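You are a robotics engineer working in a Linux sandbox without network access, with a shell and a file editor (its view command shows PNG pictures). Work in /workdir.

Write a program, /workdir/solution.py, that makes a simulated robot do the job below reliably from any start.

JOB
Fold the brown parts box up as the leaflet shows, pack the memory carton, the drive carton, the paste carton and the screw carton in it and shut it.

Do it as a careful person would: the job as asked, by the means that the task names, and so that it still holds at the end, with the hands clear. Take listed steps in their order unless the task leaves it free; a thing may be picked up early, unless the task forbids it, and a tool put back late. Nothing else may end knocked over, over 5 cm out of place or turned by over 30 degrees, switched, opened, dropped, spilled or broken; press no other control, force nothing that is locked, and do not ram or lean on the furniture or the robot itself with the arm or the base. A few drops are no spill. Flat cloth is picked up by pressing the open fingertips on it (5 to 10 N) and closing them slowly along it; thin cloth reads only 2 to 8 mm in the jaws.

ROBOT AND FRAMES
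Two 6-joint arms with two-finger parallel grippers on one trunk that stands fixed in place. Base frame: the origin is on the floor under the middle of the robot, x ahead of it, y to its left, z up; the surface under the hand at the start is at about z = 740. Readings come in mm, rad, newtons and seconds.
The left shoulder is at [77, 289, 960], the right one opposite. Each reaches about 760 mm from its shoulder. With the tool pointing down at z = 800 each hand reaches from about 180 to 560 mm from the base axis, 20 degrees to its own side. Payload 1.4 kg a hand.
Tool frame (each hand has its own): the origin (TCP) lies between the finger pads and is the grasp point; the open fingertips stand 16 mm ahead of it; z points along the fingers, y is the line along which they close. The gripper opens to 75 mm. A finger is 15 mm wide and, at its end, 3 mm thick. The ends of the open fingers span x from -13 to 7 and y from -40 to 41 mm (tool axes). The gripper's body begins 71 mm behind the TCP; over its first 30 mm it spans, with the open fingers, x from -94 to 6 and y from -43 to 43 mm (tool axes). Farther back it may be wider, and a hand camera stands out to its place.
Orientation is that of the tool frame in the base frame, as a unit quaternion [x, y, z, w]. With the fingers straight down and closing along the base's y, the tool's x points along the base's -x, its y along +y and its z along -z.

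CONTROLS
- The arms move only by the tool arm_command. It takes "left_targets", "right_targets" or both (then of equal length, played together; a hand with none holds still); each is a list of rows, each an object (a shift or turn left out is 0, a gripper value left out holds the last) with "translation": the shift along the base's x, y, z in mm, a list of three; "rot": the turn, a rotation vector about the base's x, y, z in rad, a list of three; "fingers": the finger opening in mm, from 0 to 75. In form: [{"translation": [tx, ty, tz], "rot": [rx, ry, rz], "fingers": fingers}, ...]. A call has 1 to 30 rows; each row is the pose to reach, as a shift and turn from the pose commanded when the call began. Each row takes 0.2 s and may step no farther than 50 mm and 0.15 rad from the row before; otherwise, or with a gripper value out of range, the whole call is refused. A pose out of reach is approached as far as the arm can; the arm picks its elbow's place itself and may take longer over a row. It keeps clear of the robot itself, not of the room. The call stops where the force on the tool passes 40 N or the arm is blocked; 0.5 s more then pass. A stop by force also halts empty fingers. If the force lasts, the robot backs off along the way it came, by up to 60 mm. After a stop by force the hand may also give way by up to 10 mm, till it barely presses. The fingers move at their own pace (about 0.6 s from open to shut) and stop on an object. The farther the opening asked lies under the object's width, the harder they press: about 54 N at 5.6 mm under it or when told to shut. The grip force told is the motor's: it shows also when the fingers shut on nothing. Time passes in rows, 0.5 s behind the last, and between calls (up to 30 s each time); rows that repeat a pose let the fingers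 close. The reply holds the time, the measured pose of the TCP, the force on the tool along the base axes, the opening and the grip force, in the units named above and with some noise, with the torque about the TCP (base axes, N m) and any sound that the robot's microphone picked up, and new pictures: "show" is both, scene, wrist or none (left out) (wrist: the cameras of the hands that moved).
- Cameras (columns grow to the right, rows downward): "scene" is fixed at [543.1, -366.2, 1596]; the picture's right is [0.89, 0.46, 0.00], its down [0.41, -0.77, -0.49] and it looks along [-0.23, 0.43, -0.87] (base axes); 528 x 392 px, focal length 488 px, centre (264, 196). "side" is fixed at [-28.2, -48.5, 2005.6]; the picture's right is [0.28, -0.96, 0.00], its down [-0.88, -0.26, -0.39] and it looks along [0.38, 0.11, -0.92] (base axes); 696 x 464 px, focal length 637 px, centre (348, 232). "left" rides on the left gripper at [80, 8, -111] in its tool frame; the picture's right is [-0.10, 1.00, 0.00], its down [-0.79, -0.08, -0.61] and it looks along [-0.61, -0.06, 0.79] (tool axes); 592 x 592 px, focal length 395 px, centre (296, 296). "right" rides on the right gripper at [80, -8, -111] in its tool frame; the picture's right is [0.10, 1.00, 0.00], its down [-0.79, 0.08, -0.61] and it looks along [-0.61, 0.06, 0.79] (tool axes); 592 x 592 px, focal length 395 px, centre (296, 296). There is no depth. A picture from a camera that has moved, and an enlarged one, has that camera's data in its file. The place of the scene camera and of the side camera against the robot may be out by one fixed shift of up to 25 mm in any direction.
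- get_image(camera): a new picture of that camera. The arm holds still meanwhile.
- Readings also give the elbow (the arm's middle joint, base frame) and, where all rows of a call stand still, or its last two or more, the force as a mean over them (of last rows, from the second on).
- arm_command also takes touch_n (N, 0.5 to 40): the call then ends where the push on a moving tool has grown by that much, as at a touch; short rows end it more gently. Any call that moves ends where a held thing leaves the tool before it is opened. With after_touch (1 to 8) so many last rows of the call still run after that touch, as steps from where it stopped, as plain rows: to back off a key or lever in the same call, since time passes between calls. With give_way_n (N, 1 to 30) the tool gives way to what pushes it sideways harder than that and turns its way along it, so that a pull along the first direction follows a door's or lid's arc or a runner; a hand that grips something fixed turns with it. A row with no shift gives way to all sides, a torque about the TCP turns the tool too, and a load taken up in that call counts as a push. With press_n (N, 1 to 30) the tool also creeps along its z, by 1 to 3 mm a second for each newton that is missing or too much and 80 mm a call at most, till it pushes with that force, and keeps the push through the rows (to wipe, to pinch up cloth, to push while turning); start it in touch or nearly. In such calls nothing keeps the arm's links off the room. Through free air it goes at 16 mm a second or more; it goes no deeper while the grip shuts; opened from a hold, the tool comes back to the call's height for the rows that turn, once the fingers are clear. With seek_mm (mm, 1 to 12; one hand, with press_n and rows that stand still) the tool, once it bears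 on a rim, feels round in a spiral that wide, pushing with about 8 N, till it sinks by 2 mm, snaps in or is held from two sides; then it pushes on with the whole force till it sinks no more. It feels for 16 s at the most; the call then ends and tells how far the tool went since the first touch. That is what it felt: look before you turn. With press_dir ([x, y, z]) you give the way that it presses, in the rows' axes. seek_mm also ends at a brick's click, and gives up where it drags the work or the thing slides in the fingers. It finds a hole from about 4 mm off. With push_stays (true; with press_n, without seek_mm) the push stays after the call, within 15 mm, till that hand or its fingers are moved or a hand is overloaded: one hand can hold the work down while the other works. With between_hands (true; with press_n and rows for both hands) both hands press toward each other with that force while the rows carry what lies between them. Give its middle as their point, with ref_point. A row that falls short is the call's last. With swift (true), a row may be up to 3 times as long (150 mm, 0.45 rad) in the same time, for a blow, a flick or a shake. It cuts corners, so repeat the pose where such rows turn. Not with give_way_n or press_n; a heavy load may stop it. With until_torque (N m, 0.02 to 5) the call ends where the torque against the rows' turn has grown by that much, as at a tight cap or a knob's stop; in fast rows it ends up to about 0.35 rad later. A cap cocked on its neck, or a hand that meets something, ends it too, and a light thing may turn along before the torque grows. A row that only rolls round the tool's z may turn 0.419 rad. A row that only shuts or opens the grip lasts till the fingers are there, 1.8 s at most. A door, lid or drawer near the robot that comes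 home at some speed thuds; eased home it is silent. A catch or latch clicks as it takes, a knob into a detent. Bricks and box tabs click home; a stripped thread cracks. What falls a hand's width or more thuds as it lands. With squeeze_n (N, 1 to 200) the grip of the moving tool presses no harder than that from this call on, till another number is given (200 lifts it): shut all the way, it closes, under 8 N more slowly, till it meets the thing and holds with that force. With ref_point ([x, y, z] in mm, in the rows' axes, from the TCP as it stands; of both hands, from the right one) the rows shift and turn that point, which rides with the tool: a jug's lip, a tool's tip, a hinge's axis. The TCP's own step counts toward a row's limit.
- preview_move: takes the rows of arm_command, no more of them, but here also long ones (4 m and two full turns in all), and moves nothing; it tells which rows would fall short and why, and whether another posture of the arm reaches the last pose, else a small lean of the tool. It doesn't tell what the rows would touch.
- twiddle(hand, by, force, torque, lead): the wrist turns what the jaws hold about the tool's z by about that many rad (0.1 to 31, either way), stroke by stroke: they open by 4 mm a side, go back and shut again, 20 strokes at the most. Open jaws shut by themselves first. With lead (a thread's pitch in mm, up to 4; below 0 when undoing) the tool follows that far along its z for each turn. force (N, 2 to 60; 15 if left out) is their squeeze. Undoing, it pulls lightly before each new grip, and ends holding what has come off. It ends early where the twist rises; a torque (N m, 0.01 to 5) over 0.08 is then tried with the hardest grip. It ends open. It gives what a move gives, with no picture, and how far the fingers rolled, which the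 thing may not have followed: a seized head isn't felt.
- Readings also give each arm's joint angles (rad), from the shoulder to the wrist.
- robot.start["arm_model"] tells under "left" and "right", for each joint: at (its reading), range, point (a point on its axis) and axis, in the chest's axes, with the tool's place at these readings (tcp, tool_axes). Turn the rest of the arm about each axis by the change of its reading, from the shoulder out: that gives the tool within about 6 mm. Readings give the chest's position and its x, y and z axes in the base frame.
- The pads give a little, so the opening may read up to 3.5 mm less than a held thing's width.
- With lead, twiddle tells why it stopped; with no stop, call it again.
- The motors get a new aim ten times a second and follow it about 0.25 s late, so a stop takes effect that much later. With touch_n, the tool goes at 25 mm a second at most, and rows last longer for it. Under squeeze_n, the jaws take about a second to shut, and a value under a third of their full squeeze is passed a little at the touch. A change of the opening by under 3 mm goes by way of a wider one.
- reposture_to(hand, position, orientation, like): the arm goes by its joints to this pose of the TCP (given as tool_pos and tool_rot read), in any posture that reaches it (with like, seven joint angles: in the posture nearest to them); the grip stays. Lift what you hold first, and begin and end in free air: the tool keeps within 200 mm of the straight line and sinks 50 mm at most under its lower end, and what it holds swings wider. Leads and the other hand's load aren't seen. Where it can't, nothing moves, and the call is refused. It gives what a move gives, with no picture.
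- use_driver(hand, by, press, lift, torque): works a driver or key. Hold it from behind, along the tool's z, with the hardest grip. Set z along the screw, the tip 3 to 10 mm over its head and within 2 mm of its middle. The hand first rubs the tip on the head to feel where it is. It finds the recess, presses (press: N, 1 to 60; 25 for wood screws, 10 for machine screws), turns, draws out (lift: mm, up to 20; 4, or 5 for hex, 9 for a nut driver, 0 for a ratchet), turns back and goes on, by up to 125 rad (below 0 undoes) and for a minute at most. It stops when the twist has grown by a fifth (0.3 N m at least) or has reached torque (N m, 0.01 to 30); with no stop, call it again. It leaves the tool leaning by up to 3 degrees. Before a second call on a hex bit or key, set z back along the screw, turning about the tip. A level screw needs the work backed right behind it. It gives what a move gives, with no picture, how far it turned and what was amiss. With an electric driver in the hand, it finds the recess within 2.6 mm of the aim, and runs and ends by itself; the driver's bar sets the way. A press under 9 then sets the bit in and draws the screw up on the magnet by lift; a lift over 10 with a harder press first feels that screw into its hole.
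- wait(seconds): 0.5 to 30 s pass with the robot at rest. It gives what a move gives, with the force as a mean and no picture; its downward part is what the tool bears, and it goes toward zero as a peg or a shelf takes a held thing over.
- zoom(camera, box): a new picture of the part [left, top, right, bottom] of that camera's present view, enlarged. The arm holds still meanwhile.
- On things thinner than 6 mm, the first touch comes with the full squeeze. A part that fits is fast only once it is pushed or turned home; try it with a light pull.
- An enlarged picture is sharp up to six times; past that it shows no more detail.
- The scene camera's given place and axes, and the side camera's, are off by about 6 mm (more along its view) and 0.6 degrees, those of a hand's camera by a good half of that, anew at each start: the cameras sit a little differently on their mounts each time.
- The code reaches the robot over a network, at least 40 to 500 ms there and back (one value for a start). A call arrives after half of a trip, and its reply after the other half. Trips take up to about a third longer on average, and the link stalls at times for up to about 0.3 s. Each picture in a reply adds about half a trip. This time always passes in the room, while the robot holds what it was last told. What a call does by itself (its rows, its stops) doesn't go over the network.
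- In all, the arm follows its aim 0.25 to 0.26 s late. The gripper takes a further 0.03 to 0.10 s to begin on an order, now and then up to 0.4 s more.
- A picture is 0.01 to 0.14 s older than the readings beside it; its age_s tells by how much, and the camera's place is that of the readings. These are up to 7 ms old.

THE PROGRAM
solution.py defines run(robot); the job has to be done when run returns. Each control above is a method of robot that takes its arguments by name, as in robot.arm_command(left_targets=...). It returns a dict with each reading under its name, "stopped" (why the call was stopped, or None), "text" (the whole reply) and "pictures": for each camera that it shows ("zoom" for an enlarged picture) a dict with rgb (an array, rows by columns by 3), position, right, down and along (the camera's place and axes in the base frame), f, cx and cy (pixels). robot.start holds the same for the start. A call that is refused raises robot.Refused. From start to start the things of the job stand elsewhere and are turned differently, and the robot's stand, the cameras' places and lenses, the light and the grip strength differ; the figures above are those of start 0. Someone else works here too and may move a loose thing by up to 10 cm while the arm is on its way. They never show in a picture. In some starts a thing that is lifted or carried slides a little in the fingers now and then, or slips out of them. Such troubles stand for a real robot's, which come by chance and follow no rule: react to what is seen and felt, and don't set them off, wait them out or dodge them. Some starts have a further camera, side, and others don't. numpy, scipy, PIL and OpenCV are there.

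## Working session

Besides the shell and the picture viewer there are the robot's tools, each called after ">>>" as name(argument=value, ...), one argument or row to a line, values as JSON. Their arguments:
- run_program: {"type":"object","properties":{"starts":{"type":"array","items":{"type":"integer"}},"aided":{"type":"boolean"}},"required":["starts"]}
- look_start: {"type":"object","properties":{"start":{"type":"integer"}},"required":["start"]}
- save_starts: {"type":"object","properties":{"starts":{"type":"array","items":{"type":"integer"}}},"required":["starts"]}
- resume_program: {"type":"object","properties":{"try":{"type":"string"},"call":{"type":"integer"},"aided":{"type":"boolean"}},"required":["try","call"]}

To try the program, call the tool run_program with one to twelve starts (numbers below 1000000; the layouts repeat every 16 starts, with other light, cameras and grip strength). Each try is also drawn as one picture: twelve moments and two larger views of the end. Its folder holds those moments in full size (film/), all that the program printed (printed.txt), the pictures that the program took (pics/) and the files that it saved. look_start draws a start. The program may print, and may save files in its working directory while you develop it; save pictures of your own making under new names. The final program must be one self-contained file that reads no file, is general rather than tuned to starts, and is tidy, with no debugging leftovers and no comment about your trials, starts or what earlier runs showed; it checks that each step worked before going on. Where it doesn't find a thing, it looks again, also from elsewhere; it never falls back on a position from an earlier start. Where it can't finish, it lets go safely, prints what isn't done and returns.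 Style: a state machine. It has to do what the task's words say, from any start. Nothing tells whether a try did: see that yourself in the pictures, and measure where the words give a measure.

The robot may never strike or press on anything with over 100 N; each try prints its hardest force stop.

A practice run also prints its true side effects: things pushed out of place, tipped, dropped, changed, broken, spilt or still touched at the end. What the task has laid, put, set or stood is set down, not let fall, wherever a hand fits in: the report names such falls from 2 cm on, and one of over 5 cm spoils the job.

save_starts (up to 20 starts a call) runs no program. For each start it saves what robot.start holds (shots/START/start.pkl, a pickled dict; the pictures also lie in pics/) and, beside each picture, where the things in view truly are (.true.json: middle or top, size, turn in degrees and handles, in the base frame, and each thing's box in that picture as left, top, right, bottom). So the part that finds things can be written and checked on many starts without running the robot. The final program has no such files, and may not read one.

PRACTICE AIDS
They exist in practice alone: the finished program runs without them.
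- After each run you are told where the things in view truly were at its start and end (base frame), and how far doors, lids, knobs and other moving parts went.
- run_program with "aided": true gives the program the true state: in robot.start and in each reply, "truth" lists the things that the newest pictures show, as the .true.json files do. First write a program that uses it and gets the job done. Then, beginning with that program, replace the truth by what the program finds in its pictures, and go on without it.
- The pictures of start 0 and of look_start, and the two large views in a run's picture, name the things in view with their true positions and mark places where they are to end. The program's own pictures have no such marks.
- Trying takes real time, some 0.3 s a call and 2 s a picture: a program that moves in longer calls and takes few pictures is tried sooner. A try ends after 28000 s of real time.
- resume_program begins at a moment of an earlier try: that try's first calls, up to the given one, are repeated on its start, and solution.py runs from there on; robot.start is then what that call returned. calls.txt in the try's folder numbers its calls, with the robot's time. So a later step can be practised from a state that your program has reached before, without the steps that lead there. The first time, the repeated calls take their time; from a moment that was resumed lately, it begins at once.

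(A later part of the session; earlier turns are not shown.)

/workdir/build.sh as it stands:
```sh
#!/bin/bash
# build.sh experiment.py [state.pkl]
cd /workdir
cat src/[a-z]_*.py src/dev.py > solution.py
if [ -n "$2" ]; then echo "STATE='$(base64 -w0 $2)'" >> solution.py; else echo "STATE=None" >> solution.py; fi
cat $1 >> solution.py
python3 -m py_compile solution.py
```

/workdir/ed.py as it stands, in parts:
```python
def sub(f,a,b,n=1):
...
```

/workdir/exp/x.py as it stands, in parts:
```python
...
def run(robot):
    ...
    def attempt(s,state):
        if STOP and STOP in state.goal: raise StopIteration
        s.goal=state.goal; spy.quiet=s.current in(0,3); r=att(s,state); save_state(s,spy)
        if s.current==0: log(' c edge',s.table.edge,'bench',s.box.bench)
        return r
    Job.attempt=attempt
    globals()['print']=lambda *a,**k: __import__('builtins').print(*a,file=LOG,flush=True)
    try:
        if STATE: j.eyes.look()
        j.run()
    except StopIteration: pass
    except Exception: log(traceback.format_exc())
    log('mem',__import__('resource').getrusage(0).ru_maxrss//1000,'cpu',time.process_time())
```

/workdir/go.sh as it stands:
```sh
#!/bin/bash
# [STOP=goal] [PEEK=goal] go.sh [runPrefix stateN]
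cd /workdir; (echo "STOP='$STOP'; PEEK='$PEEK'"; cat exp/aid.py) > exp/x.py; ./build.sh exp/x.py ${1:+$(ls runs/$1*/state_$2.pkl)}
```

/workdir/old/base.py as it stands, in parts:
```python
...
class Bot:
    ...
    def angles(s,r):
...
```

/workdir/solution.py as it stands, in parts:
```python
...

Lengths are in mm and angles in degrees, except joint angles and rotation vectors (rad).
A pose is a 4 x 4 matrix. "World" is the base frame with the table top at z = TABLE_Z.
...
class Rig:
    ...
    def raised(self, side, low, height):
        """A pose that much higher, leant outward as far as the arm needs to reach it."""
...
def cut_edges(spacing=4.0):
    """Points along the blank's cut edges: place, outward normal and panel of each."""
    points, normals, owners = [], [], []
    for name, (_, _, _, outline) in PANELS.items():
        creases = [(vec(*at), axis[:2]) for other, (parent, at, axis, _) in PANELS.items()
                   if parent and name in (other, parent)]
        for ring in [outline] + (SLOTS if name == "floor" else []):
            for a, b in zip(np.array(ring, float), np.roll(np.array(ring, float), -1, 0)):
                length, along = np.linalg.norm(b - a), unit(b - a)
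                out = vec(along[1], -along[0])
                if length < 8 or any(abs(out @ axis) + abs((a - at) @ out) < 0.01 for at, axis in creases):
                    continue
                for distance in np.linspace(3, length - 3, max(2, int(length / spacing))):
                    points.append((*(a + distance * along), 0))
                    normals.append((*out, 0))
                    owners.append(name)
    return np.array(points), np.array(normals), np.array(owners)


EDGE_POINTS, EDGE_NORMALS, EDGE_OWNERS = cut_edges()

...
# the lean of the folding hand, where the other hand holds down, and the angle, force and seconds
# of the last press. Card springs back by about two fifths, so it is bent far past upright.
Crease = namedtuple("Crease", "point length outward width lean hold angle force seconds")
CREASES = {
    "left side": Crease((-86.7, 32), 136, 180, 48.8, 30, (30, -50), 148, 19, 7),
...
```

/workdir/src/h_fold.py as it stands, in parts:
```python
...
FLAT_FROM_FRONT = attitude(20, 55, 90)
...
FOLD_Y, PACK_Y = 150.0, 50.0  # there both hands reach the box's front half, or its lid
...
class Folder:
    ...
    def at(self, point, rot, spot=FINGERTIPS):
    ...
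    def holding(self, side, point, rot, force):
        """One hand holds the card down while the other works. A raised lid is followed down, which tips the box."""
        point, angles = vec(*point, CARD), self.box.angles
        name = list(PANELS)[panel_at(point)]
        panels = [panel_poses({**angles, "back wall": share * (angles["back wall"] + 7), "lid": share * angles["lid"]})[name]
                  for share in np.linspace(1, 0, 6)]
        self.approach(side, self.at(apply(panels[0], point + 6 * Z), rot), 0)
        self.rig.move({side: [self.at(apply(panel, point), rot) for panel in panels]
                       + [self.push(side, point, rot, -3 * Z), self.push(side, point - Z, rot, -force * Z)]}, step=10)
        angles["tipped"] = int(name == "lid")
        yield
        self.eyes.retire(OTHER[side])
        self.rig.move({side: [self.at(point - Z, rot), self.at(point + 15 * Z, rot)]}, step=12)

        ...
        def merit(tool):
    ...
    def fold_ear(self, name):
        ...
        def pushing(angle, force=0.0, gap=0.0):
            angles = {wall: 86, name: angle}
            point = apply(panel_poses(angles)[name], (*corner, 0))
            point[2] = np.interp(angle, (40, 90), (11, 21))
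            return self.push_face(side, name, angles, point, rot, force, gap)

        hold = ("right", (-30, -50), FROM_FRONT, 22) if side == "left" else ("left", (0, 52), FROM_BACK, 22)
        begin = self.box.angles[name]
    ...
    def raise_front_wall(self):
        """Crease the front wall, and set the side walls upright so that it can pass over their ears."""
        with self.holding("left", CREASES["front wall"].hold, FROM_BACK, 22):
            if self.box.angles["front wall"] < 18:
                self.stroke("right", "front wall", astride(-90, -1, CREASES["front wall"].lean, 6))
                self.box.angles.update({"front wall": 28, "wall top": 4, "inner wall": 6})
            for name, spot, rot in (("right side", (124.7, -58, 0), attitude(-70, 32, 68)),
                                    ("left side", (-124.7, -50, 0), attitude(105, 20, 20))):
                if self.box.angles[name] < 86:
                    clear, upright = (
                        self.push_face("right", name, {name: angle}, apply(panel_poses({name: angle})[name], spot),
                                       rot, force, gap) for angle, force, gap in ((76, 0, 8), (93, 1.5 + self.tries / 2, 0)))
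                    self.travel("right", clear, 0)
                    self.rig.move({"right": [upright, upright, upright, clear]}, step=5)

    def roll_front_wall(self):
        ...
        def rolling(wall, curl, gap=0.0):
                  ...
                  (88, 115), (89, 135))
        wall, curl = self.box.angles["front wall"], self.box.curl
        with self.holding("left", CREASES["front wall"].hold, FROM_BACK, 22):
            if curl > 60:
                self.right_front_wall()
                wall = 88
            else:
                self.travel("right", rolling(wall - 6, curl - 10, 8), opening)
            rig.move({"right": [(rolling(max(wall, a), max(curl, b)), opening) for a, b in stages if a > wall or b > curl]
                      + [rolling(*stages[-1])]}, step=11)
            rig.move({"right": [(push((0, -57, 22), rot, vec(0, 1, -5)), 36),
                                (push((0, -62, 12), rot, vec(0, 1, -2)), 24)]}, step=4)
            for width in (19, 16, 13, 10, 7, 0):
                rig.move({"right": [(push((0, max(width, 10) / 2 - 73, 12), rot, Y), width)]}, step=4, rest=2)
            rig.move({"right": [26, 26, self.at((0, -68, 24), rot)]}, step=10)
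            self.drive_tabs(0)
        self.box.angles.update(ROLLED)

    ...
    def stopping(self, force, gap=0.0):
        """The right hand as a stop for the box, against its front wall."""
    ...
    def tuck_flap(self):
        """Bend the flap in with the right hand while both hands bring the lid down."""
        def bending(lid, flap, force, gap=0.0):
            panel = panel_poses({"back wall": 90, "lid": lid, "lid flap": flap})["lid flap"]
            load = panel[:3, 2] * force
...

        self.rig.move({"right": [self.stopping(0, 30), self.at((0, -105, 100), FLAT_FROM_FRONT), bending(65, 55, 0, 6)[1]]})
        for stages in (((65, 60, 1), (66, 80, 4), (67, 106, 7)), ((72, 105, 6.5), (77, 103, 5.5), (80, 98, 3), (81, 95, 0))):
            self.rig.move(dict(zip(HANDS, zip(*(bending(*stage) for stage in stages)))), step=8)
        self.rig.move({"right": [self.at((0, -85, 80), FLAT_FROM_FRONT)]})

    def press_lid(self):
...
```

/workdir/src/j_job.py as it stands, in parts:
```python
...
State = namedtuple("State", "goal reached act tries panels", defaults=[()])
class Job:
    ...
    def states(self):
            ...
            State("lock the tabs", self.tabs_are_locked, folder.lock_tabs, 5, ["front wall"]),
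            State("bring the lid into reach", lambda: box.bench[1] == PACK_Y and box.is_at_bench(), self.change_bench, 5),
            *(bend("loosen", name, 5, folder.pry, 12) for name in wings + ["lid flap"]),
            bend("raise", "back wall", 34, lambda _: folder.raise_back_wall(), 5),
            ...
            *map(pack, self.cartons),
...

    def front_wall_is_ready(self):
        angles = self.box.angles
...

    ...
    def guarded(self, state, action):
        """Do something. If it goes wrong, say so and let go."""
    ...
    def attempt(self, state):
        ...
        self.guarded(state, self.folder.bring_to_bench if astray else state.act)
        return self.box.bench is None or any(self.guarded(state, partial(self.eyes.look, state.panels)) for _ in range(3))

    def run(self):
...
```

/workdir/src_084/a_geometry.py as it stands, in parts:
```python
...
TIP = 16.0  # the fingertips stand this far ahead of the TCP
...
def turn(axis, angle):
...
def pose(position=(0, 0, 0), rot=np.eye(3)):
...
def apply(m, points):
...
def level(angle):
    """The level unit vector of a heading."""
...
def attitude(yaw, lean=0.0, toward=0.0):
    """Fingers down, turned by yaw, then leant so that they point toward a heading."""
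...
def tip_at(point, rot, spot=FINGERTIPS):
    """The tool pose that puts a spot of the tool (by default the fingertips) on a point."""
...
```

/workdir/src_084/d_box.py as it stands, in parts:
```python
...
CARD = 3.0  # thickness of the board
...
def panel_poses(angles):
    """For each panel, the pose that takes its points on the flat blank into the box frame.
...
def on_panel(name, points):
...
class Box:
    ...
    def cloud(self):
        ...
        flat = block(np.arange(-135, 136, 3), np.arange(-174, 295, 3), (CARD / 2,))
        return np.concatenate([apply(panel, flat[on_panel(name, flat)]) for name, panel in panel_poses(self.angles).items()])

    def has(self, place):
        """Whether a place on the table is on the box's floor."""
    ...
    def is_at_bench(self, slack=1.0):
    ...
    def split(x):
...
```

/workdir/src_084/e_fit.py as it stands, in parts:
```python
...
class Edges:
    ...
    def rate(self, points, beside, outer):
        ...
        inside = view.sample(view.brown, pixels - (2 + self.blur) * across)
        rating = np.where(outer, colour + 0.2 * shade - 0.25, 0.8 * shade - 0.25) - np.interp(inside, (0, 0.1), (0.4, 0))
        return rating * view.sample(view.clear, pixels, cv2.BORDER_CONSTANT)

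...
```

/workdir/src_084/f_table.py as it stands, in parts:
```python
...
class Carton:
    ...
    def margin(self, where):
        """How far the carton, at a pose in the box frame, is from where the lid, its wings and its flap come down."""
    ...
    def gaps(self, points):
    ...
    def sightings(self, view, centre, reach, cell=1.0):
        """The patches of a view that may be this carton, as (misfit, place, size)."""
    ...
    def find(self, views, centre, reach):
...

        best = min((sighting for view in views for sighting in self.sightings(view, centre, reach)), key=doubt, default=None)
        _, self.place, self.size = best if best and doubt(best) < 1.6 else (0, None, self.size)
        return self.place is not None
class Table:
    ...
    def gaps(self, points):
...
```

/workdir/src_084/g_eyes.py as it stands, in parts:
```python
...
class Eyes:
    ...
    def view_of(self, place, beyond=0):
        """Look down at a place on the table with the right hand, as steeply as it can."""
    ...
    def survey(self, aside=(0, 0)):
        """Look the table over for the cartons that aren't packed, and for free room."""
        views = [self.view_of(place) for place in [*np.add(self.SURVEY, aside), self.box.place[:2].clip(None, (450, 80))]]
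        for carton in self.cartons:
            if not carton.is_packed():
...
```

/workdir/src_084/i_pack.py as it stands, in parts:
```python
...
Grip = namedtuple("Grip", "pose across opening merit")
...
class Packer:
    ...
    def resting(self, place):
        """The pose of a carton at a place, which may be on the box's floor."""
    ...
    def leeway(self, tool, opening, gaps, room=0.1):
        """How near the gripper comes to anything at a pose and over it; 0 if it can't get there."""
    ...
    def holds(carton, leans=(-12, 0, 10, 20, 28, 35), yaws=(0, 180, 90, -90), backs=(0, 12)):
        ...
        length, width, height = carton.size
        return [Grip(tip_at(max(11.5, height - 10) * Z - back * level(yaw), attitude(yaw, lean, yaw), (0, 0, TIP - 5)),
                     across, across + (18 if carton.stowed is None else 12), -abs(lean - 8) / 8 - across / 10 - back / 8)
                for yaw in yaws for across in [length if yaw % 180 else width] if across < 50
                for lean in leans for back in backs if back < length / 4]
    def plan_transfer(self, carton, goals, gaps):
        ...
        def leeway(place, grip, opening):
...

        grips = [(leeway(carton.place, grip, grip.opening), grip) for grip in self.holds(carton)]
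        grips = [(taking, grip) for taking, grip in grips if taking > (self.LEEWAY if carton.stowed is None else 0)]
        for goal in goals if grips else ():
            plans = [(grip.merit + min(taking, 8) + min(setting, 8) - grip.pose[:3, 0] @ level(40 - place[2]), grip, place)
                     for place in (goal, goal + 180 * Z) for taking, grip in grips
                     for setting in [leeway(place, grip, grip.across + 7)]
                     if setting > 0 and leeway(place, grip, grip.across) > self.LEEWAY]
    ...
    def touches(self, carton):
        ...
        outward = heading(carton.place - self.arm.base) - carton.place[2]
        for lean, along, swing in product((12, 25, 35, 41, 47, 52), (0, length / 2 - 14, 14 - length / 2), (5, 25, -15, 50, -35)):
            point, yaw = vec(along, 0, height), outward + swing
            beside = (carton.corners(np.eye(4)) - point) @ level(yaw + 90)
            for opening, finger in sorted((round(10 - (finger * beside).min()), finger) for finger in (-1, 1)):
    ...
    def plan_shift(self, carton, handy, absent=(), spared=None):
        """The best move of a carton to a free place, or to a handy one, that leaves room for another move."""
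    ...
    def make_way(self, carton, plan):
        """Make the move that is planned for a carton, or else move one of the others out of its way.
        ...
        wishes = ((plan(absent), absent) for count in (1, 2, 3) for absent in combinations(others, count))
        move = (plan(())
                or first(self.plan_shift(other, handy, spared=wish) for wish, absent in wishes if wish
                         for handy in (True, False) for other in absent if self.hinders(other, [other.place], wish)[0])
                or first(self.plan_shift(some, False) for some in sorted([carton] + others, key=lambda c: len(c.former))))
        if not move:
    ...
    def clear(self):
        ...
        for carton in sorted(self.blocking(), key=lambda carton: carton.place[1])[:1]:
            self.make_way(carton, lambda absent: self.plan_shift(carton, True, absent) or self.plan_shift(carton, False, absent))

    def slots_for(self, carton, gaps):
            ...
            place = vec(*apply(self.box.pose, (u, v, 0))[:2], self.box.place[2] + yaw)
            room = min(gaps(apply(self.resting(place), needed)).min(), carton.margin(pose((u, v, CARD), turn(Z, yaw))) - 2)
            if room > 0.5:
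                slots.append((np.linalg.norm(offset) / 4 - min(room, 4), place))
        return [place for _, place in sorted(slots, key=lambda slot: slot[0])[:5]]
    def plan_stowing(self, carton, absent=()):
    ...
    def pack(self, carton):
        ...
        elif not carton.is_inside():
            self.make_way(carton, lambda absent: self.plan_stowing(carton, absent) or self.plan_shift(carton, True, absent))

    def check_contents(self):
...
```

```bash
cd /workdir && python3 - <<'E'
from ed import *
sub('d_','''        return np.concatenate([apply(panel, flat[on_panel(name, flat)]) for name, panel in panel_poses(self.angles).items()])
''','''        return np.concatenate([apply(panel, flat[on_panel(name, flat)])
                               for name, panel in panel_poses(self.angles).items()])
''')
sub('e_','''        rating = np.where(outer, colour + 0.2 * shade - 0.25, 0.8 * shade - 0.25) - np.interp(inside, (0, 0.1), (0.4, 0))
''','''        rating = np.where(outer, colour + 0.2 * shade, 0.8 * shade) - np.interp(inside, (0, 0.1), (0.65, 0.25))
''')
sub('f_','''        best = min((sighting for view in views for sighting in self.sightings(view, centre, reach)), key=doubt, default=None)
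''','''        sightings = [sighting for view in views for sighting in self.sightings(view, centre, reach)]
        best = min(sightings, key=doubt, default=None)
''')
sub('g_','''        views = [self.view_of(place) for place in [*np.add(self.SURVEY, aside), self.box.place[:2].clip(None, (450, 80))]]
''','''        places = [*np.add(self.SURVEY, aside), self.box.place[:2].clip(None, (450, 80))]
        views = [self.view_of(place) for place in places]
''')
sub('h_','''        panels = [panel_poses({**angles, "back wall": share * (angles["back wall"] + 7), "lid": share * angles["lid"]})[name]
                  for share in np.linspace(1, 0, 6)]
''','''        panels = [panel_poses({**angles, "back wall": wall, "lid": lid})[name]
                  for wall, lid in np.linspace((angles["back wall"] + 7, angles["lid"]), 0, 6)]
''')
sub('h_','''                                       rot, force, gap) for angle, force, gap in ((76, 0, 8), (93, 1.5 + self.tries / 2, 0)))
''','''                                       rot, force, gap)
                        for angle, force, gap in ((76, 0, 8), (93, 1.5 + self.tries / 2, 0)))
''')
sub('h_','''            rig.move({"right": [(rolling(max(wall, a), max(curl, b)), opening) for a, b in stages if a > wall or b > curl]
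                      + [rolling(*stages[-1])]}, step=11)
''','''            way = [(rolling(max(wall, a), max(curl, b)), opening) for a, b in stages if a > wall or b > curl]
            rig.move({"right": way + [rolling(*stages[-1])]}, step=11)
''')
sub('h_','''        self.rig.move({"right": [self.stopping(0, 30), self.at((0, -105, 100), FLAT_FROM_FRONT), bending(65, 55, 0, 6)[1]]})
        for stages in (((65, 60, 1), (66, 80, 4), (67, 106, 7)), ((72, 105, 6.5), (77, 103, 5.5), (80, 98, 3), (81, 95, 0))):
''','''        self.rig.move({"right": [self.stopping(0, 30), self.at((0, -105, 100), FLAT_FROM_FRONT),
                                 bending(65, 55, 0, 6)[1]]})
        for stages in (((65, 60, 1), (66, 80, 4), (67, 106, 7)),
                       ((72, 105, 6.5), (77, 103, 5.5), (80, 98, 3), (81, 95, 0))):
''')
sub('i_','''            plans = [(grip.merit + min(taking, 8) + min(setting, 8) - grip.pose[:3, 0] @ level(40 - place[2]), grip, place)
                     for place in (goal, goal + 180 * Z) for taking, grip in grips
''','''            plans = [(merit(place, grip) + min(taking, 8) + min(setting, 8), grip, place)
                     for place in (goal, goal + 180 * Z) for taking, grip in grips
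''')
sub('i_','''        grips = [(leeway(carton.place, grip, grip.opening), grip)''','''        def merit(place, grip):
            return grip.merit - grip.pose[:3, 0] @ level(40 - place[2])

        grips = [(leeway(carton.place, grip, grip.opening), grip)''')
sub('i_','''        return [Grip(tip_at(max(11.5, height - 10) * Z - back * level(yaw), attitude(yaw, lean, yaw), (0, 0, TIP - 5)),
                     across, across + (18 if carton.stowed is None else 12), -abs(lean - 8) / 8 - across / 10 - back / 8)
''','''        slack = 18 if carton.stowed is None else 12
        return [Grip(tip_at(max(11.5, height - 10) * Z - back * level(yaw), attitude(yaw, lean, yaw), (0, 0, TIP - 5)),
                     across, across + slack, -abs(lean - 8) / 8 - across / 10 - back / 8)
''')
sub('i_','''        for lean, along, swing in product((12, 25, 35, 41, 47, 52), (0, length / 2 - 14, 14 - length / 2), (5, 25, -15, 50, -35)):
''','''        for lean, along, swing in product((12, 25, 35, 41, 47, 52), (0, length / 2 - 14, 14 - length / 2),
                                          (5, 25, -15, 50, -35)):
''')
sub('i_','''        move = (plan(())
''','''        least_moved = sorted([carton] + others, key=lambda some: len(some.former))
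        move = (plan(())
''')
sub('i_','''for some in sorted([carton] + others, key=lambda c: len(c.former))))''','''for some in least_moved))''')
sub('i_','''            self.make_way(carton, lambda absent: self.plan_shift(carton, True, absent) or self.plan_shift(carton, False, absent))
''','''            self.make_way(carton, lambda absent: (self.plan_shift(carton, True, absent)
                                                  or self.plan_shift(carton, False, absent)))
''')
sub('i_','''            room = min(gaps(apply(self.resting(place), needed)).min(), carton.margin(pose((u, v, CARD), turn(Z, yaw))) - 2)
''','''            room = min(gaps(apply(self.resting(place), needed)).min(),
                       carton.margin(pose((u, v, CARD), turn(Z, yaw))) - 2)
''')
sub('i_','''            self.make_way(carton, lambda absent: self.plan_stowing(carton, absent) or self.plan_shift(carton, True, absent))
''','''            self.make_way(carton, lambda absent: (self.plan_stowing(carton, absent)
                                                  or self.plan_shift(carton, True, absent)))
''')
sub('j_','''            State("bring the lid into reach", lambda: box.bench[1] == PACK_Y and box.is_at_bench(), self.change_bench, 5),
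''','''            State("bring the lid into reach", self.lid_is_in_reach, self.change_bench, 5),
''')
sub('j_','''    def front_wall_is_ready(self):''','''    def lid_is_in_reach(self):
        return self.box.bench[1] == PACK_Y and self.box.is_at_bench()

    def front_wall_is_ready(self):''')
sub('j_','''        return self.box.bench is None or any(self.guarded(state, partial(self.eyes.look, state.panels)) for _ in range(3))
''','''        look = partial(self.eyes.look, state.panels)
        return self.box.bench is None or any(self.guarded(state, look) for _ in range(3))
''')
E
awk 'length>120{print FILENAME":"FNR": "length}' src/[a-z]_*.py
cat src/[a-z]_*.py > /tmp/s.py; cat > unused.py <<'E'
import ast,re,sys,collections
s=open(sys.argv[1]).read(); t=ast.parse(s)
loads=collections.Counter(); defs=set()
for n in ast.walk(t):
    if isinstance(n,ast.Name): (loads.update([n.id]) if isinstance(n.ctx,ast.Load) else defs.add(n.id))
    elif isinstance(n,ast.Attribute): (loads.update([n.attr]) if isinstance(n.ctx,ast.Load) else defs.add(n.attr))
    elif isinstance(n,(ast.FunctionDef,ast.ClassDef)): defs.add(n.name)
    elif isinstance(n,ast.alias): defs.add((n.asname or n.name).split('.')[0])
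    elif isinstance(n,ast.arg): defs.add(n.arg)
print('unused',[d for d in defs if not loads[d]])
import builtins
print('undefined',[n.id for n in ast.walk(t) if isinstance(n,ast.Name) and n.id not in defs and not hasattr(builtins,n.id)])
for f in ast.walk(t):
    if isinstance(f,ast.FunctionDef):
        L={n.id for n in ast.walk(f) if isinstance(n,ast.Name) and isinstance(n.ctx,ast.Load)}
        U=({n.id for n in ast.walk(f) if isinstance(n,ast.Name)}|{a.arg for a in f.args.args})-L-{'_'}
        if U: print(f.name,U)
E
python3 unused.py /tmp/s.py; wc /tmp/s.py
```

```text
unused ['EDGE_OWNERS', '_', '__init__']
undefined ['mishap']
  2180  13471 112345 /tmp/s.py
```

```bash
cd /workdir && python3 - <<'E'
from ed import *
sub('d_','''"""Points along the blank's cut edges: place, outward normal and panel of each."""
    points, normals, owners = [], [], []''','''"""Points along the blank's cut edges, and the outward normal at each."""
    points, normals = [], []''')
sub('d_','''                    owners.append(name)
    return np.array(points), np.array(normals), np.array(owners)''','''    return np.array(points), np.array(normals)''')
sub('d_','EDGE_POINTS, EDGE_NORMALS, EDGE_OWNERS = ','EDGE_POINTS, EDGE_NORMALS = ')
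sub('h_','''so it is bent far past upright.
''','''so it is bent far past upright.
# At the back wall's crease it is the box's floor that is raised.
''')
sub('a_','''Lengths are in mm''','''Job is the state machine; its states follow the leaflet. Folder and Packer do the work with the hands,
Eyes checks each step by fitting a model of the box to pictures, and Rig talks to the robot.

Lengths are in mm''')
E
grep -l EDGE_OWNERS *.py exp/*.py; STOP="find the cartons" ./go.sh 083_start96 367; sed -i 's/        if STATE: j.eyes.look()/        if STATE: j.eyes.look(); j.folder.carry(); j.eyes.look(["back wall"])/' solution.py; grep -n "j.folder.carry" solution.py
```

```text
fallback_081.py
good_074.py
good_080.py
solution.py
2318:        if STATE: j.eyes.look(); j.folder.carry(); j.eyes.look(["back wall"])
```

>>> resume_program(
  try="083_start96",
  call=367,
  aided=true,
)

```text
start 96: the program ran to its end; ended at 871 s after 87 calls; force stops 0; side effects: none; picture: runs/086_start96/film.png
truly, at the start (base frame, mm): brown parts box middle [424.0, 154.0, 741.0], turned 2.0 degrees; memory carton middle [430.0, -137.0, 749.0], turned -165.0 degrees; brown parts box inside top [424.0, 155.0, 743.0], turned 2.0 degrees; drive carton middle [450.0, -212.0, 749.0], turned 9.0 degrees; paste carton middle [544.0, -87.0, 750.0], turned -18.0 degrees; screw carton middle [625.0, -134.0, 750.0], turned -144.0 degrees; thumb screw middle [333.0, -600.0, 789.0], turned -90.0 degrees; red shroud middle [375.0, -520.0, 787.0], turned -90.0 degrees; thumb screw middle [333.0, -440.0, 789.0], turned -90.0 degrees; black fan middle [375.0, -556.0, 775.0], turned -90.0 degrees; black fan middle [375.0, -484.0, 775.0], turned -90.0 degrees; thumb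 screw middle [417.0, -600.0, 789.0], turned -90.0 degrees; graphics card middle [371.0, -517.0, 766.0], turned -90.0 degrees; thumb screw middle [417.0, -440.0, 789.0], turned -90.0 degrees; brown parts box left side middle [313.0, 150.0, 741.0], turned to 0.0 degrees (shut 90.0, open 0.0); brown parts box left front ear middle [316.0, 53.0, 742.0], turned to 0.0 degrees (shut 90.0, open 0.0)
truly, at the end (base frame, mm): brown parts box middle [394.0, 59.0, 741.0], turned -1.0 degrees; memory carton middle [430.0, -137.0, 749.0], turned -165.0 degrees; brown parts box inside top [394.0, 60.0, 743.0], turned -1.0 degrees; drive carton middle [450.0, -212.0, 749.0], turned 9.0 degrees; paste carton middle [544.0, -87.0, 750.0], turned -18.0 degrees; screw carton middle [625.0, -134.0, 750.0], turned -144.0 degrees; brown parts box lid flap middle [397.0, 272.0, 876.0], turned to 50.3 degrees (shut 90.0, open 0.0); brown parts box left lid wing middle [316.0, 213.0, 830.0], turned to 96.6 degrees (shut 90.0, open 0.0); brown parts box lid middle [396.0, 220.0, 814.0], turned to 0.1 degrees (shut 90.0, open 0.0); brown parts box right lid wing middle [475.0, 210.0, 830.0], turned to 99.6 degrees (shut 90.0, open 0.0); brown parts box wall top middle [393.0, -10.0, 791.0], turned to 80.5 degrees (shut 90.0, open 0.0); brown parts box front wall middle [393.0, -13.0, 766.0], turned to 89.5 degrees (shut 90.0, open 0.0); brown parts box inner wall middle [393.0, -6.0, 767.0], turned to 98.5 degrees (shut 90.0, open 0.0); brown parts box left back ear middle [335.0, 128.0, 767.0], turned to 90.5 degrees (shut 90.0, open 0.0); brown parts box back wall middle [395.0, 150.0, 757.0], turned to 38.7 degrees (shut 90.0, open 0.0); brown parts box left side middle [307.0, 60.0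, 766.0], turned to 88.8 degrees (shut 90.0, open 0.0)
truly, parts that move: brown parts box left side turns from 90 (shut) to 0 (open) degrees: 0 at the start, 0 to 88.8 on the way, 88.8 at the end; brown parts box left front ear turns from 90 (shut) to 0 (open) degrees: 0 at the start, 0 to 0 on the way, 0 at the end; brown parts box wall top turns from 90 (shut) to 0 (open) degrees: 79.8 at the start, 79.8 to 81 on the way, 80.5 at the end; brown parts box left lid wing turns from 90 (shut) to 0 (open) degrees: 12.6 at the start, 12.6 to 163.7 on the way, 96.6 at the end; brown parts box front wall turns from 90 (shut) to 0 (open) degrees: 89.5 at the start, 89.5 to 89.9 on the way, 89.5 at the end; brown parts box inner wall turns from 90 (shut) to 0 (open) degrees: 99.2 at the start, 98.5 to 100.1 on the way, 98.5 at the end; brown parts box lid turns from 90 (shut) to 0 (open) degrees: -0 at the start, -0.1 to 0.2 on the way, 0.1 at the end; brown parts box left back ear turns from 90 (shut) to 0 (open) degrees: 91.5 at the start, 90.5 to 91.5 on the way, 90.5 at the end
```

```bash
cd /workdir && ./sum.sh 086; cat src/[a-z]_*.py > solution.py && python3 unused.py solution.py && python3 -c "import solution" && cp solution.py cand_087.py && cp -r src src_087
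```

```text
== 086_start96 370ra:LS90,RS90,LF90,RF90,LB92,RB90,FW90,WT81,IW98,BW40,FL14,LW14,RW10,TIP9,@394,52,2,~(-0,-16,0) 385ra:BW42~40,TIP0,@393,52,-0 403fo:BW36~39,FL6~12,LW5~13,RW98,TIP9,@393,58,-0,~(1,-10,0) 421fo:LW98,~(-0,-10,0) 439fo:FL55~50,@393,53,-0,~(0,-14,0) 454st:BW34~39,LID6~0,FL49,TIP0 [mem 244 cpu 19.060776922] 870 s q 0.26 0.36
unused ['_', '__init__']
undefined ['mishap']
```

>>> run_program(
  starts=[122,123,124,125,126,127,128,129,130,131,132,133],
)

```text
start 122: the program ran to its end; ended at 1299 s after 672 calls; force stops 0; side effects: none; picture: runs/087_start122/film.png
truly, at the start (base frame, mm): brown parts box middle [424.0, 255.0, 741.0], turned 21.0 degrees; memory carton middle [305.0, -34.0, 749.0], turned 63.0 degrees; brown parts box inside top [424.0, 257.0, 743.0], turned 21.0 degrees; drive carton middle [414.0, -43.0, 749.0], turned -150.0 degrees; paste carton middle [578.0, 6.0, 750.0], turned -7.0 degrees; screw carton middle [347.0, 51.0, 750.0], turned 163.0 degrees; thumb screw middle [417.0, -450.0, 789.0], turned -90.0 degrees; thumb screw middle [333.0, -450.0, 789.0], turned -90.0 degrees; black fan middle [375.0, -406.0, 775.0], turned -90.0 degrees; red shroud middle [375.0, -370.0, 787.0], turned -90.0 degrees; black fan middle [375.0, -334.0, 775.0], turned -90.0 degrees; graphics card middle [371.0, -367.0, 766.0], turned -90.0 degrees; thumb screw middle [417.0, -290.0, 789.0], turned -90.0 degrees; thumb screw middle [333.0, -290.0, 789.0], turned -90.0 degrees; brown parts box left side middle [320.0, 216.0, 741.0], turned to 0.0 degrees (shut 90.0, open 0.0); brown parts box left front ear middle [355.0, 125.0, 741.0], turned to -0.0 degrees (shut 90.0, open 0.0)
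truly, at the end (base frame, mm): brown parts box middle [397.0, 60.0, 741.0], turned 0.0 degrees; memory carton middle [423.0, 85.0, 752.0], turned 1.0 degrees; brown parts box inside top [397.0, 61.0, 743.0], turned 0.0 degrees; drive carton middle [356.0, 91.0, 752.0], turned -90.0 degrees; paste carton middle [370.0, 35.0, 753.0], turned 1.0 degrees; screw carton middle [438.0, 37.0, 753.0], turned -90.0 degrees; brown parts box wall top middle [397.0, -9.0, 791.0], turned to 82.3 degrees (shut 90.0, open 0.0); brown parts box left front ear middle [339.0, -9.0, 766.0], turned to 89.6 degrees (shut 90.0, open 0.0); yellow tray middle [355.0, -180.0, 752.0], turned -90.0 degrees; brown parts box left back ear middle [337.0, 128.0, 766.0], turned to 89.6 degrees (shut 90.0, open 0.0); brown parts box front wall middle [397.0, -12.0, 766.0], turned to 89.5 degrees (shut 90.0, open 0.0); brown parts box inner wall middle [397.0, -5.0, 767.0], turned to 96.8 degrees (shut 90.0, open 0.0); brown parts box lid flap middle [397.0, -1.0, 769.0], turned to 86.5 degrees (shut 90.0, open 0.0); thumb screw middle [333.0, -290.0, 789.0], turned -90.0 degrees; brown parts box back wall middle [396.0, 132.0, 766.0], turned to 87.5 degrees (shut 90.0, open 0.0); brown parts box lid middle [397.0, 67.0, 790.0], turned to 93.2 degrees (shut 90.0, open 0.0)
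truly, parts that move: brown parts box left side turns from 90 (shut) to 0 (open) degrees: 0 at the start, 0 to 146.8 on the way, 89.3 at the end; brown parts box left front ear turns from 90 (shut) to 0 (open) degrees: -0 at the start, -28 to 153.7 on the way, 89.6 at the end; brown parts box left back ear turns from 90 (shut) to 0 (open) degrees: 0 at the start, -26.1 to 157.2 on the way, 89.6 at the end; brown parts box front wall turns from 90 (shut) to 0 (open) degrees: -0 at the start, -0.2 to 90.5 on the way, 89.5 at the end; brown parts box back wall turns from 90 (shut) to 0 (open) degrees: -0 at the start, -0.9 to 90.5 on the way, 87.5 at the end; brown parts box left lid wing turns from 90 (shut) to 0 (open) degrees: 0 at the start, 0 to 162.2 on the way, 95.1 at the end; brown parts box wall top turns from 90 (shut) to 0 (open) degrees: -0 at the start, -0.1 to 98.1 on the way, 82.3 at the end; brown parts box inner wall turns from 90 (shut) to 0 (open) degrees: -0 at the start, -0 to 99.3 on the way, 96.8 at the end
While trying to pack the screw carton: the fingers missed the screw carton
The box is folded, packed and shut.

start 123: the program ran to its end; ended at 1064 s after 576 calls; force stops 0; side effects: none; picture: runs/087_start123/film.png
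truly, at the start (base frame, mm): brown parts box middle [494.0, 171.0, 741.0], turned -18.0 degrees; memory carton middle [544.0, -105.0, 749.0], turned -84.0 degrees; brown parts box inside top [494.0, 173.0, 743.0], turned -18.0 degrees; drive carton middle [639.0, -176.0, 749.0], turned 64.0 degrees; paste carton middle [438.0, -109.0, 750.0], turned -60.0 degrees; screw carton middle [626.0, -19.0, 750.0], turned 151.0 degrees; brown parts box left front ear middle [357.0, 113.0, 741.0], turned to -0.0 degrees (shut 90.0, open 0.0); brown parts box left side middle [388.0, 206.0, 741.0], turned to -0.0 degrees (shut 90.0, open 0.0); brown parts box front wall middle [463.0, 80.0, 741.0], turned to -0.0 degrees (shut 90.0, open 0.0); brown parts box wall top middle [454.0, 53.0, 741.0], turned to -0.0 degrees (shut 90.0, open 0.0); brown parts box inner wall middle [446.0, 27.0, 741.0], turned to -0.0 degrees (shut 90.0, open 0.0); brown parts box left back ear middle [418.0, 297.0, 741.0], turned to 0.0 degrees (shut 90.0, open 0.0); brown parts box back wall middle [524.0, 262.0, 741.0], turned to -0.0 degrees (shut 90.0, open 0.0); yellow tray middle [455.0, -280.0, 752.0], turned -90.0 degrees; brown parts box right front ear middle [568.0, 44.0, 741.0], turned to -0.0 degrees (shut 90.0, open 0.0); thumb screw middle [433.0, -390.0, 789.0], turned -90.0 degrees
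truly, at the end (base frame, mm): brown parts box middle [434.0, 54.0, 741.0], turned -1.0 degrees; memory carton middle [465.0, 78.0, 752.0], turned 179.0 degrees; drive carton middle [396.0, 84.0, 752.0], turned 89.0 degrees; paste carton middle [406.0, 27.0, 753.0], turned -1.0 degrees; screw carton middle [478.0, 22.0, 753.0], turned -91.0 degrees; brown parts box wall top middle [433.0, -15.0, 791.0], turned to 79.5 degrees (shut 90.0, open 0.0); brown parts box left front ear middle [375.0, -14.0, 766.0], turned to 89.6 degrees (shut 90.0, open 0.0); brown parts box left back ear middle [376.0, 123.0, 766.0], turned to 89.7 degrees (shut 90.0, open 0.0); brown parts box front wall middle [433.0, -18.0, 766.0], turned to 89.5 degrees (shut 90.0, open 0.0); brown parts box lid flap middle [433.0, -6.0, 770.0], turned to 87.0 degrees (shut 90.0, open 0.0); brown parts box inner wall middle [433.0, -11.0, 768.0], turned to 99.5 degrees (shut 90.0, open 0.0); brown parts box left lid wing middle [354.0, 59.0, 772.0], turned to 97.2 degrees (shut 90.0, open 0.0); brown parts box left side middle [347.0, 55.0, 766.0], turned to 89.2 degrees (shut 90.0, open 0.0); brown parts box back wall middle [435.0, 127.0, 766.0], turned to 87.5 degrees (shut 90.0, open 0.0); brown parts box lid middle [434.0, 61.0, 790.0], turned to 92.6 degrees (shut 90.0, open 0.0); brown parts box right back ear middle [494.0, 121.0, 766.0], turned to 89.6 degrees (shut 90.0, open 0.0)
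truly, parts that move: brown parts box left front ear turns from 90 (shut) to 0 (open) degrees: -0 at the start, -29 to 151.7 on the way, 89.6 at the end; brown parts box left side turns from 90 (shut) to 0 (open) degrees: -0 at the start, -0 to 147 on the way, 89.2 at the end; brown parts box front wall turns from 90 (shut) to 0 (open) degrees: -0 at the start, -0.2 to 90.4 on the way, 89.5 at the end; brown parts box wall top turns from 90 (shut) to 0 (open) degrees: -0 at the start, -0.1 to 97.8 on the way, 79.5 at the end; brown parts box inner wall turns from 90 (shut) to 0 (open) degrees: -0 at the start, -0 to 109.1 on the way, 99.5 at the end; brown parts box left back ear turns from 90 (shut) to 0 (open) degrees: 0 at the start, -26.3 to 156.6 on the way, 89.7 at the end; brown parts box back wall turns from 90 (shut) to 0 (open) degrees: -0 at the start, -0.7 to 90.5 on the way, 87.5 at the end; brown parts box right front ear turns from 90 (shut) to 0 (open) degrees: -0 at the start, -31.4 to 157.2 on the way, 89.6 at the end
The box is folded, packed and shut.

start 124: the program ran to its end; ended at 1095 s after 574 calls; force stops 0; side effects: none; picture: runs/087_start124/film.png
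truly, at the start (base frame, mm): brown parts box middle [416.0, 199.0, 741.0], turned 6.0 degrees; memory carton middle [302.0, -5.0, 749.0], turned -87.0 degrees; brown parts box inside top [415.0, 201.0, 743.0], turned 6.0 degrees; drive carton middle [406.0, -99.0, 749.0], turned -80.0 degrees; paste carton middle [313.0, -112.0, 750.0], turned 71.0 degrees; screw carton middle [461.0, -20.0, 750.0], turned 33.0 degrees; thumb screw middle [333.0, -500.0, 789.0], turned -90.0 degrees; thumb screw middle [417.0, -500.0, 789.0], turned -90.0 degrees; red shroud middle [375.0, -420.0, 787.0], turned -90.0 degrees; black fan middle [375.0, -456.0, 775.0], turned -90.0 degrees; black fan middle [375.0, -384.0, 775.0], turned -90.0 degrees; graphics card middle [371.0, -417.0, 766.0], turned -90.0 degrees; thumb screw middle [333.0, -340.0, 789.0], turned -90.0 degrees; brown parts box back wall middle [405.0, 295.0, 741.0], turned to -0.0 degrees (shut 90.0, open 0.0); thumb screw middle [417.0, -340.0, 789.0], turned -90.0 degrees; brown parts box left back ear middle [295.0, 282.0, 741.0], turned to 0.0 degrees (shut 90.0, open 0.0)
truly, at the end (base frame, mm): brown parts box middle [397.0, 54.0, 741.0], turned 0.0 degrees; memory carton middle [424.0, 80.0, 752.0], turned -180.0 degrees; brown parts box inside top [397.0, 55.0, 743.0], turned 0.0 degrees; brown parts box wall top middle [397.0, -15.0, 791.0], turned to 80.3 degrees (shut 90.0, open 0.0); brown parts box left front ear middle [339.0, -14.0, 766.0], turned to 89.6 degrees (shut 90.0, open 0.0); brown parts box front wall middle [397.0, -18.0, 766.0], turned to 89.5 degrees (shut 90.0, open 0.0); brown parts box inner wall middle [397.0, -11.0, 768.0], turned to 98.7 degrees (shut 90.0, open 0.0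); brown parts box lid flap middle [397.0, -7.0, 768.0], turned to 86.2 degrees (shut 90.0, open 0.0); brown parts box left back ear middle [338.0, 122.0, 766.0], turned to 89.7 degrees (shut 90.0, open 0.0); yellow tray middle [355.0, -230.0, 752.0], turned -90.0 degrees; brown parts box back wall middle [398.0, 126.0, 766.0], turned to 87.5 degrees (shut 90.0, open 0.0); brown parts box lid middle [397.0, 61.0, 789.0], turned to 93.5 degrees (shut 90.0, open 0.0); brown parts box left lid wing middle [317.0, 58.0, 771.0], turned to 96.0 degrees (shut 90.0, open 0.0); brown parts box left side middle [311.0, 54.0, 766.0], turned to 89.4 degrees (shut 90.0, open 0.0); brown parts box right front ear middle [454.0, -15.0, 766.0], turned to 89.6 degrees (shut 90.0, open 0.0); thumb screw middle [333.0, -340.0, 789.0], turned -90.0 degrees
truly, parts that move: brown parts box back wall turns from 90 (shut) to 0 (open) degrees: -0 at the start, -0.8 to 90.5 on the way, 87.5 at the end; brown parts box left back ear turns from 90 (shut) to 0 (open) degrees: 0 at the start, -25.4 to 156.8 on the way, 89.7 at the end; brown parts box left side turns from 90 (shut) to 0 (open) degrees: 0 at the start, 0 to 147.2 on the way, 89.4 at the end; brown parts box lid turns from 90 (shut) to 0 (open) degrees: -0 at the start, -0.6 to 93.5 on the way, 93.5 at the end; brown parts box left lid wing turns from 90 (shut) to 0 (open) degrees: 0 at the start, 0 to 163.8 on the way, 96 at the end; brown parts box front wall turns from 90 (shut) to 0 (open) degrees: -0 at the start, -0.3 to 90.3 on the way, 89.5 at the end; brown parts box right back ear turns from 90 (shut) to 0 (open) degrees: 0 at the start, -28.6 to 159.7 on the way, 89.7 at the end; brown parts box right side turns from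 90 (shut) to 0 (open) degrees: 0 at the start, 0 to 147 on the way, 89.4 at the end
The box is folded, packed and shut.

start 125: the program ran to its end; ended at 1154 s after 561 calls; force stops 0; side effects: none; picture: runs/087_start125/film.png
truly, at the start (base frame, mm): brown parts box middle [370.0, 192.0, 741.0], turned 3.0 degrees; memory carton middle [314.0, -177.0, 749.0], turned 87.0 degrees; brown parts box inside top [370.0, 194.0, 743.0], turned 3.0 degrees; drive carton middle [494.0, -40.0, 749.0], turned -32.0 degrees; paste carton middle [321.0, -100.0, 750.0], turned 180.0 degrees; screw carton middle [556.0, -204.0, 750.0], turned 53.0 degrees; brown parts box front wall middle [376.0, 96.0, 741.0], turned to -0.0 degrees (shut 90.0, open 0.0); brown parts box wall top middle [377.0, 68.0, 741.0], turned to -0.0 degrees (shut 90.0, open 0.0); brown parts box left side middle [259.0, 186.0, 741.0], turned to -0.0 degrees (shut 90.0, open 0.0); brown parts box inner wall middle [379.0, 41.0, 741.0], turned to -0.0 degrees (shut 90.0, open 0.0); brown parts box left front ear middle [265.0, 89.0, 741.0], turned to -0.0 degrees (shut 90.0, open 0.0); brown parts box right side middle [481.0, 198.0, 741.0], turned to 0.0 degrees (shut 90.0, open 0.0); brown parts box back wall middle [365.0, 288.0, 741.0], turned to -0.0 degrees (shut 90.0, open 0.0); brown parts box right front ear middle [487.0, 101.0, 741.0], turned to -0.0 degrees (shut 90.0, open 0.0); brown parts box left back ear middle [254.0, 282.0, 741.0], turned to 0.0 degrees (shut 90.0, open 0.0); brown parts box right back ear middle [476.0, 294.0, 741.0], turned to 0.0 degrees (shut 90.0, open 0.0)
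truly, at the end (base frame, mm): brown parts box middle [395.0, 50.0, 741.0], turned 0.0 degrees; memory carton middle [423.0, 75.0, 752.0], turned 0.0 degrees; brown parts box inside top [395.0, 52.0, 743.0], turned 0.0 degrees; drive carton middle [355.0, 80.0, 752.0], turned 90.0 degrees; paste carton middle [366.0, 24.0, 753.0], turned 180.0 degrees; brown parts box wall top middle [394.0, -18.0, 791.0], turned to 80.7 degrees (shut 90.0, open 0.0); brown parts box left front ear middle [337.0, -18.0, 766.0], turned to 89.6 degrees (shut 90.0, open 0.0); brown parts box front wall middle [394.0, -22.0, 766.0], turned to 89.5 degrees (shut 90.0, open 0.0); brown parts box left back ear middle [336.0, 119.0, 766.0], turned to 89.7 degrees (shut 90.0, open 0.0); brown parts box inner wall middle [394.0, -14.0, 767.0], turned to 98.4 degrees (shut 90.0, open 0.0); brown parts box lid flap middle [394.0, -10.0, 767.0], turned to 85.8 degrees (shut 90.0, open 0.0); brown parts box back wall middle [395.0, 123.0, 766.0], turned to 87.6 degrees (shut 90.0, open 0.0); brown parts box lid middle [395.0, 57.0, 789.0], turned to 93.9 degrees (shut 90.0, open 0.0); brown parts box left lid wing middle [315.0, 55.0, 770.0], turned to 97.5 degrees (shut 90.0, open 0.0); brown parts box left side middle [308.0, 50.0, 766.0], turned to 89.5 degrees (shut 90.0, open 0.0); brown parts box right front ear middle [452.0, -18.0, 766.0], turned to 89.6 degrees (shut 90.0, open 0.0)
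truly, parts that move: brown parts box front wall turns from 90 (shut) to 0 (open) degrees: -0 at the start, -0.3 to 90.5 on the way, 89.5 at the end; brown parts box wall top turns from 90 (shut) to 0 (open) degrees: -0 at the start, -0.1 to 98 on the way, 80.7 at the end; brown parts box left side turns from 90 (shut) to 0 (open) degrees: -0 at the start, -0 to 147.2 on the way, 89.5 at the end; brown parts box inner wall turns from 90 (shut) to 0 (open) degrees: -0 at the start, -0 to 108.5 on the way, 98.4 at the end; brown parts box left front ear turns from 90 (shut) to 0 (open) degrees: -0 at the start, -29.9 to 154.6 on the way, 89.6 at the end; brown parts box right side turns from 90 (shut) to 0 (open) degrees: 0 at the start, 0 to 146.8 on the way, 89.5 at the end; brown parts box back wall turns from 90 (shut) to 0 (open) degrees: -0 at the start, -0.9 to 90.6 on the way, 87.6 at the end; brown parts box right front ear turns from 90 (shut) to 0 (open) degrees: -0 at the start, -27.9 to 156.1 on the way, 89.6 at the end
The box is folded, packed and shut.

start 126: the program ran to its end; ended at 1114 s after 595 calls; force stops 0; side effects: none; picture: runs/087_start126/film.png
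truly, at the start (base frame, mm): brown parts box middle [393.0, 107.0, 741.0], turned 16.0 degrees; memory carton middle [365.0, -139.0, 749.0], turned -69.0 degrees; brown parts box inside top [392.0, 108.0, 743.0], turned 16.0 degrees; drive carton middle [461.0, -161.0, 749.0], turned -144.0 degrees; paste carton middle [653.0, -88.0, 750.0], turned -156.0 degrees; screw carton middle [567.0, -104.0, 750.0], turned 167.0 degrees; yellow tray middle [355.0, -280.0, 752.0], turned -90.0 degrees; thumb screw middle [333.0, -390.0, 789.0], turned -90.0 degrees; thumb screw middle [417.0, -390.0, 789.0], turned -90.0 degrees; cracked fan middle [465.0, -285.0, 747.0], turned -82.0 degrees; brown parts box left back ear middle [259.0, 167.0, 741.0], turned to 0.0 degrees (shut 90.0, open 0.0); brown parts box left side middle [286.0, 75.0, 741.0], turned to 0.0 degrees (shut 90.0, open 0.0); brown parts box back wall middle [365.0, 199.0, 741.0], turned to -0.0 degrees (shut 90.0, open 0.0); brown parts box left front ear middle [314.0, -18.0, 741.0], turned to -0.0 degrees (shut 90.0, open 0.0); brown parts box left lid wing middle [242.0, 261.0, 741.0], turned to 0.0 degrees (shut 90.0, open 0.0); black fan middle [375.0, -434.0, 775.0], turned -90.0 degrees
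truly, at the end (base frame, mm): brown parts box middle [392.0, 59.0, 741.0], turned 0.0 degrees; memory carton middle [423.0, 85.0, 752.0], turned 179.0 degrees; brown parts box inside top [392.0, 61.0, 743.0], turned 0.0 degrees; drive carton middle [354.0, 89.0, 752.0], turned -90.0 degrees; paste carton middle [365.0, 33.0, 753.0], turned 179.0 degrees; screw carton middle [437.0, 29.0, 753.0], turned -91.0 degrees; brown parts box wall top middle [392.0, -10.0, 791.0], turned to 81.1 degrees (shut 90.0, open 0.0); brown parts box left front ear middle [335.0, -9.0, 766.0], turned to 89.6 degrees (shut 90.0, open 0.0); brown parts box front wall middle [392.0, -13.0, 766.0], turned to 89.5 degrees (shut 90.0, open 0.0); brown parts box inner wall middle [392.0, -6.0, 767.0], turned to 98.0 degrees (shut 90.0, open 0.0); brown parts box lid flap middle [392.0, -1.0, 769.0], turned to 86.7 degrees (shut 90.0, open 0.0); brown parts box left back ear middle [333.0, 127.0, 766.0], turned to 89.6 degrees (shut 90.0, open 0.0); brown parts box back wall middle [392.0, 132.0, 766.0], turned to 87.5 degrees (shut 90.0, open 0.0); brown parts box lid middle [392.0, 66.0, 790.0], turned to 93.0 degrees (shut 90.0, open 0.0); brown parts box left lid wing middle [313.0, 63.0, 772.0], turned to 97.4 degrees (shut 90.0, open 0.0); brown parts box right front ear middle [450.0, -10.0, 766.0], turned to 89.6 degrees (shut 90.0, open 0.0)
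truly, parts that move: brown parts box left back ear turns from 90 (shut) to 0 (open) degrees: 0 at the start, -25.3 to 157.1 on the way, 89.6 at the end; brown parts box left side turns from 90 (shut) to 0 (open) degrees: 0 at the start, 0 to 146.8 on the way, 89.3 at the end; brown parts box back wall turns from 90 (shut) to 0 (open) degrees: -0 at the start, -0.5 to 90.5 on the way, 87.5 at the end; brown parts box left front ear turns from 90 (shut) to 0 (open) degrees: -0 at the start, -27.9 to 151 on the way, 89.6 at the end; brown parts box left lid wing turns from 90 (shut) to 0 (open) degrees: 0 at the start, 0 to 166.3 on the way, 97.4 at the end; brown parts box lid turns from 90 (shut) to 0 (open) degrees: -0 at the start, -0.6 to 93 on the way, 93 at the end; brown parts box inner wall turns from 90 (shut) to 0 (open) degrees: -0 at the start, -0 to 108.7 on the way, 98 at the end; brown parts box front wall turns from 90 (shut) to 0 (open) degrees: -0 at the start, -0.3 to 90.5 on the way, 89.5 at the end
While trying to pack the memory carton: the fingers missed the memory carton
The box is folded, packed and shut.

start 127: the program ran to its end; ended at 1323 s after 592 calls; force stops 0; side effects: none; picture: runs/087_start127/film.png
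truly, at the start (base frame, mm): brown parts box middle [495.0, 183.0, 741.0], turned 3.0 degrees; memory carton middle [369.0, -131.0, 749.0], turned 78.0 degrees; brown parts box inside top [495.0, 185.0, 743.0], turned 3.0 degrees; drive carton middle [493.0, -156.0, 749.0], turned -139.0 degrees; paste carton middle [485.0, -64.0, 750.0], turned 121.0 degrees; screw carton middle [690.0, -90.0, 750.0], turned 40.0 degrees; thumb screw middle [383.0, -550.0, 789.0], turned -90.0 degrees; red shroud middle [425.0, -470.0, 787.0], turned -90.0 degrees; black fan middle [425.0, -506.0, 775.0], turned -90.0 degrees; thumb screw middle [383.0, -390.0, 789.0], turned -90.0 degrees; thumb screw middle [467.0, -550.0, 789.0], turned -90.0 degrees; brown parts box left side middle [384.0, 178.0, 741.0], turned to 0.0 degrees (shut 90.0, open 0.0); black fan middle [425.0, -434.0, 775.0], turned -90.0 degrees; graphics card middle [421.0, -467.0, 766.0], turned -90.0 degrees; brown parts box left front ear middle [389.0, 80.0, 741.0], turned to -0.0 degrees (shut 90.0, open 0.0); brown parts box left back ear middle [379.0, 273.0, 741.0], turned to 0.0 degrees (shut 90.0, open 0.0)
truly, at the end (base frame, mm): brown parts box middle [432.0, 50.0, 741.0], turned -1.0 degrees; memory carton middle [463.0, 75.0, 752.0], turned -1.0 degrees; brown parts box inside top [432.0, 51.0, 743.0], turned -1.0 degrees; drive carton middle [395.0, 79.0, 752.0], turned -91.0 degrees; paste carton middle [406.0, 24.0, 753.0], turned 179.0 degrees; brown parts box wall top middle [431.0, -19.0, 791.0], turned to 81.1 degrees (shut 90.0, open 0.0); brown parts box left front ear middle [374.0, -18.0, 766.0], turned to 89.6 degrees (shut 90.0, open 0.0); brown parts box left back ear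 middle [374.0, 119.0, 766.0], turned to 89.6 degrees (shut 90.0, open 0.0); brown parts box front wall middle [431.0, -22.0, 766.0], turned to 89.5 degrees (shut 90.0, open 0.0); brown parts box lid flap middle [431.0, -10.0, 770.0], turned to 86.9 degrees (shut 90.0, open 0.0); brown parts box inner wall middle [431.0, -15.0, 767.0], turned to 98.0 degrees (shut 90.0, open 0.0); brown parts box left lid wing middle [353.0, 55.0, 772.0], turned to 98.2 degrees (shut 90.0, open 0.0); brown parts box left side middle [346.0, 51.0, 766.0], turned to 89.3 degrees (shut 90.0, open 0.0); brown parts box back wall middle [434.0, 122.0, 766.0], turned to 87.5 degrees (shut 90.0, open 0.0); brown parts box lid middle [433.0, 57.0, 790.0], turned to 92.7 degrees (shut 90.0, open 0.0); brown parts box right front ear middle [489.0, -20.0, 766.0], turned to 89.6 degrees (shut 90.0, open 0.0)
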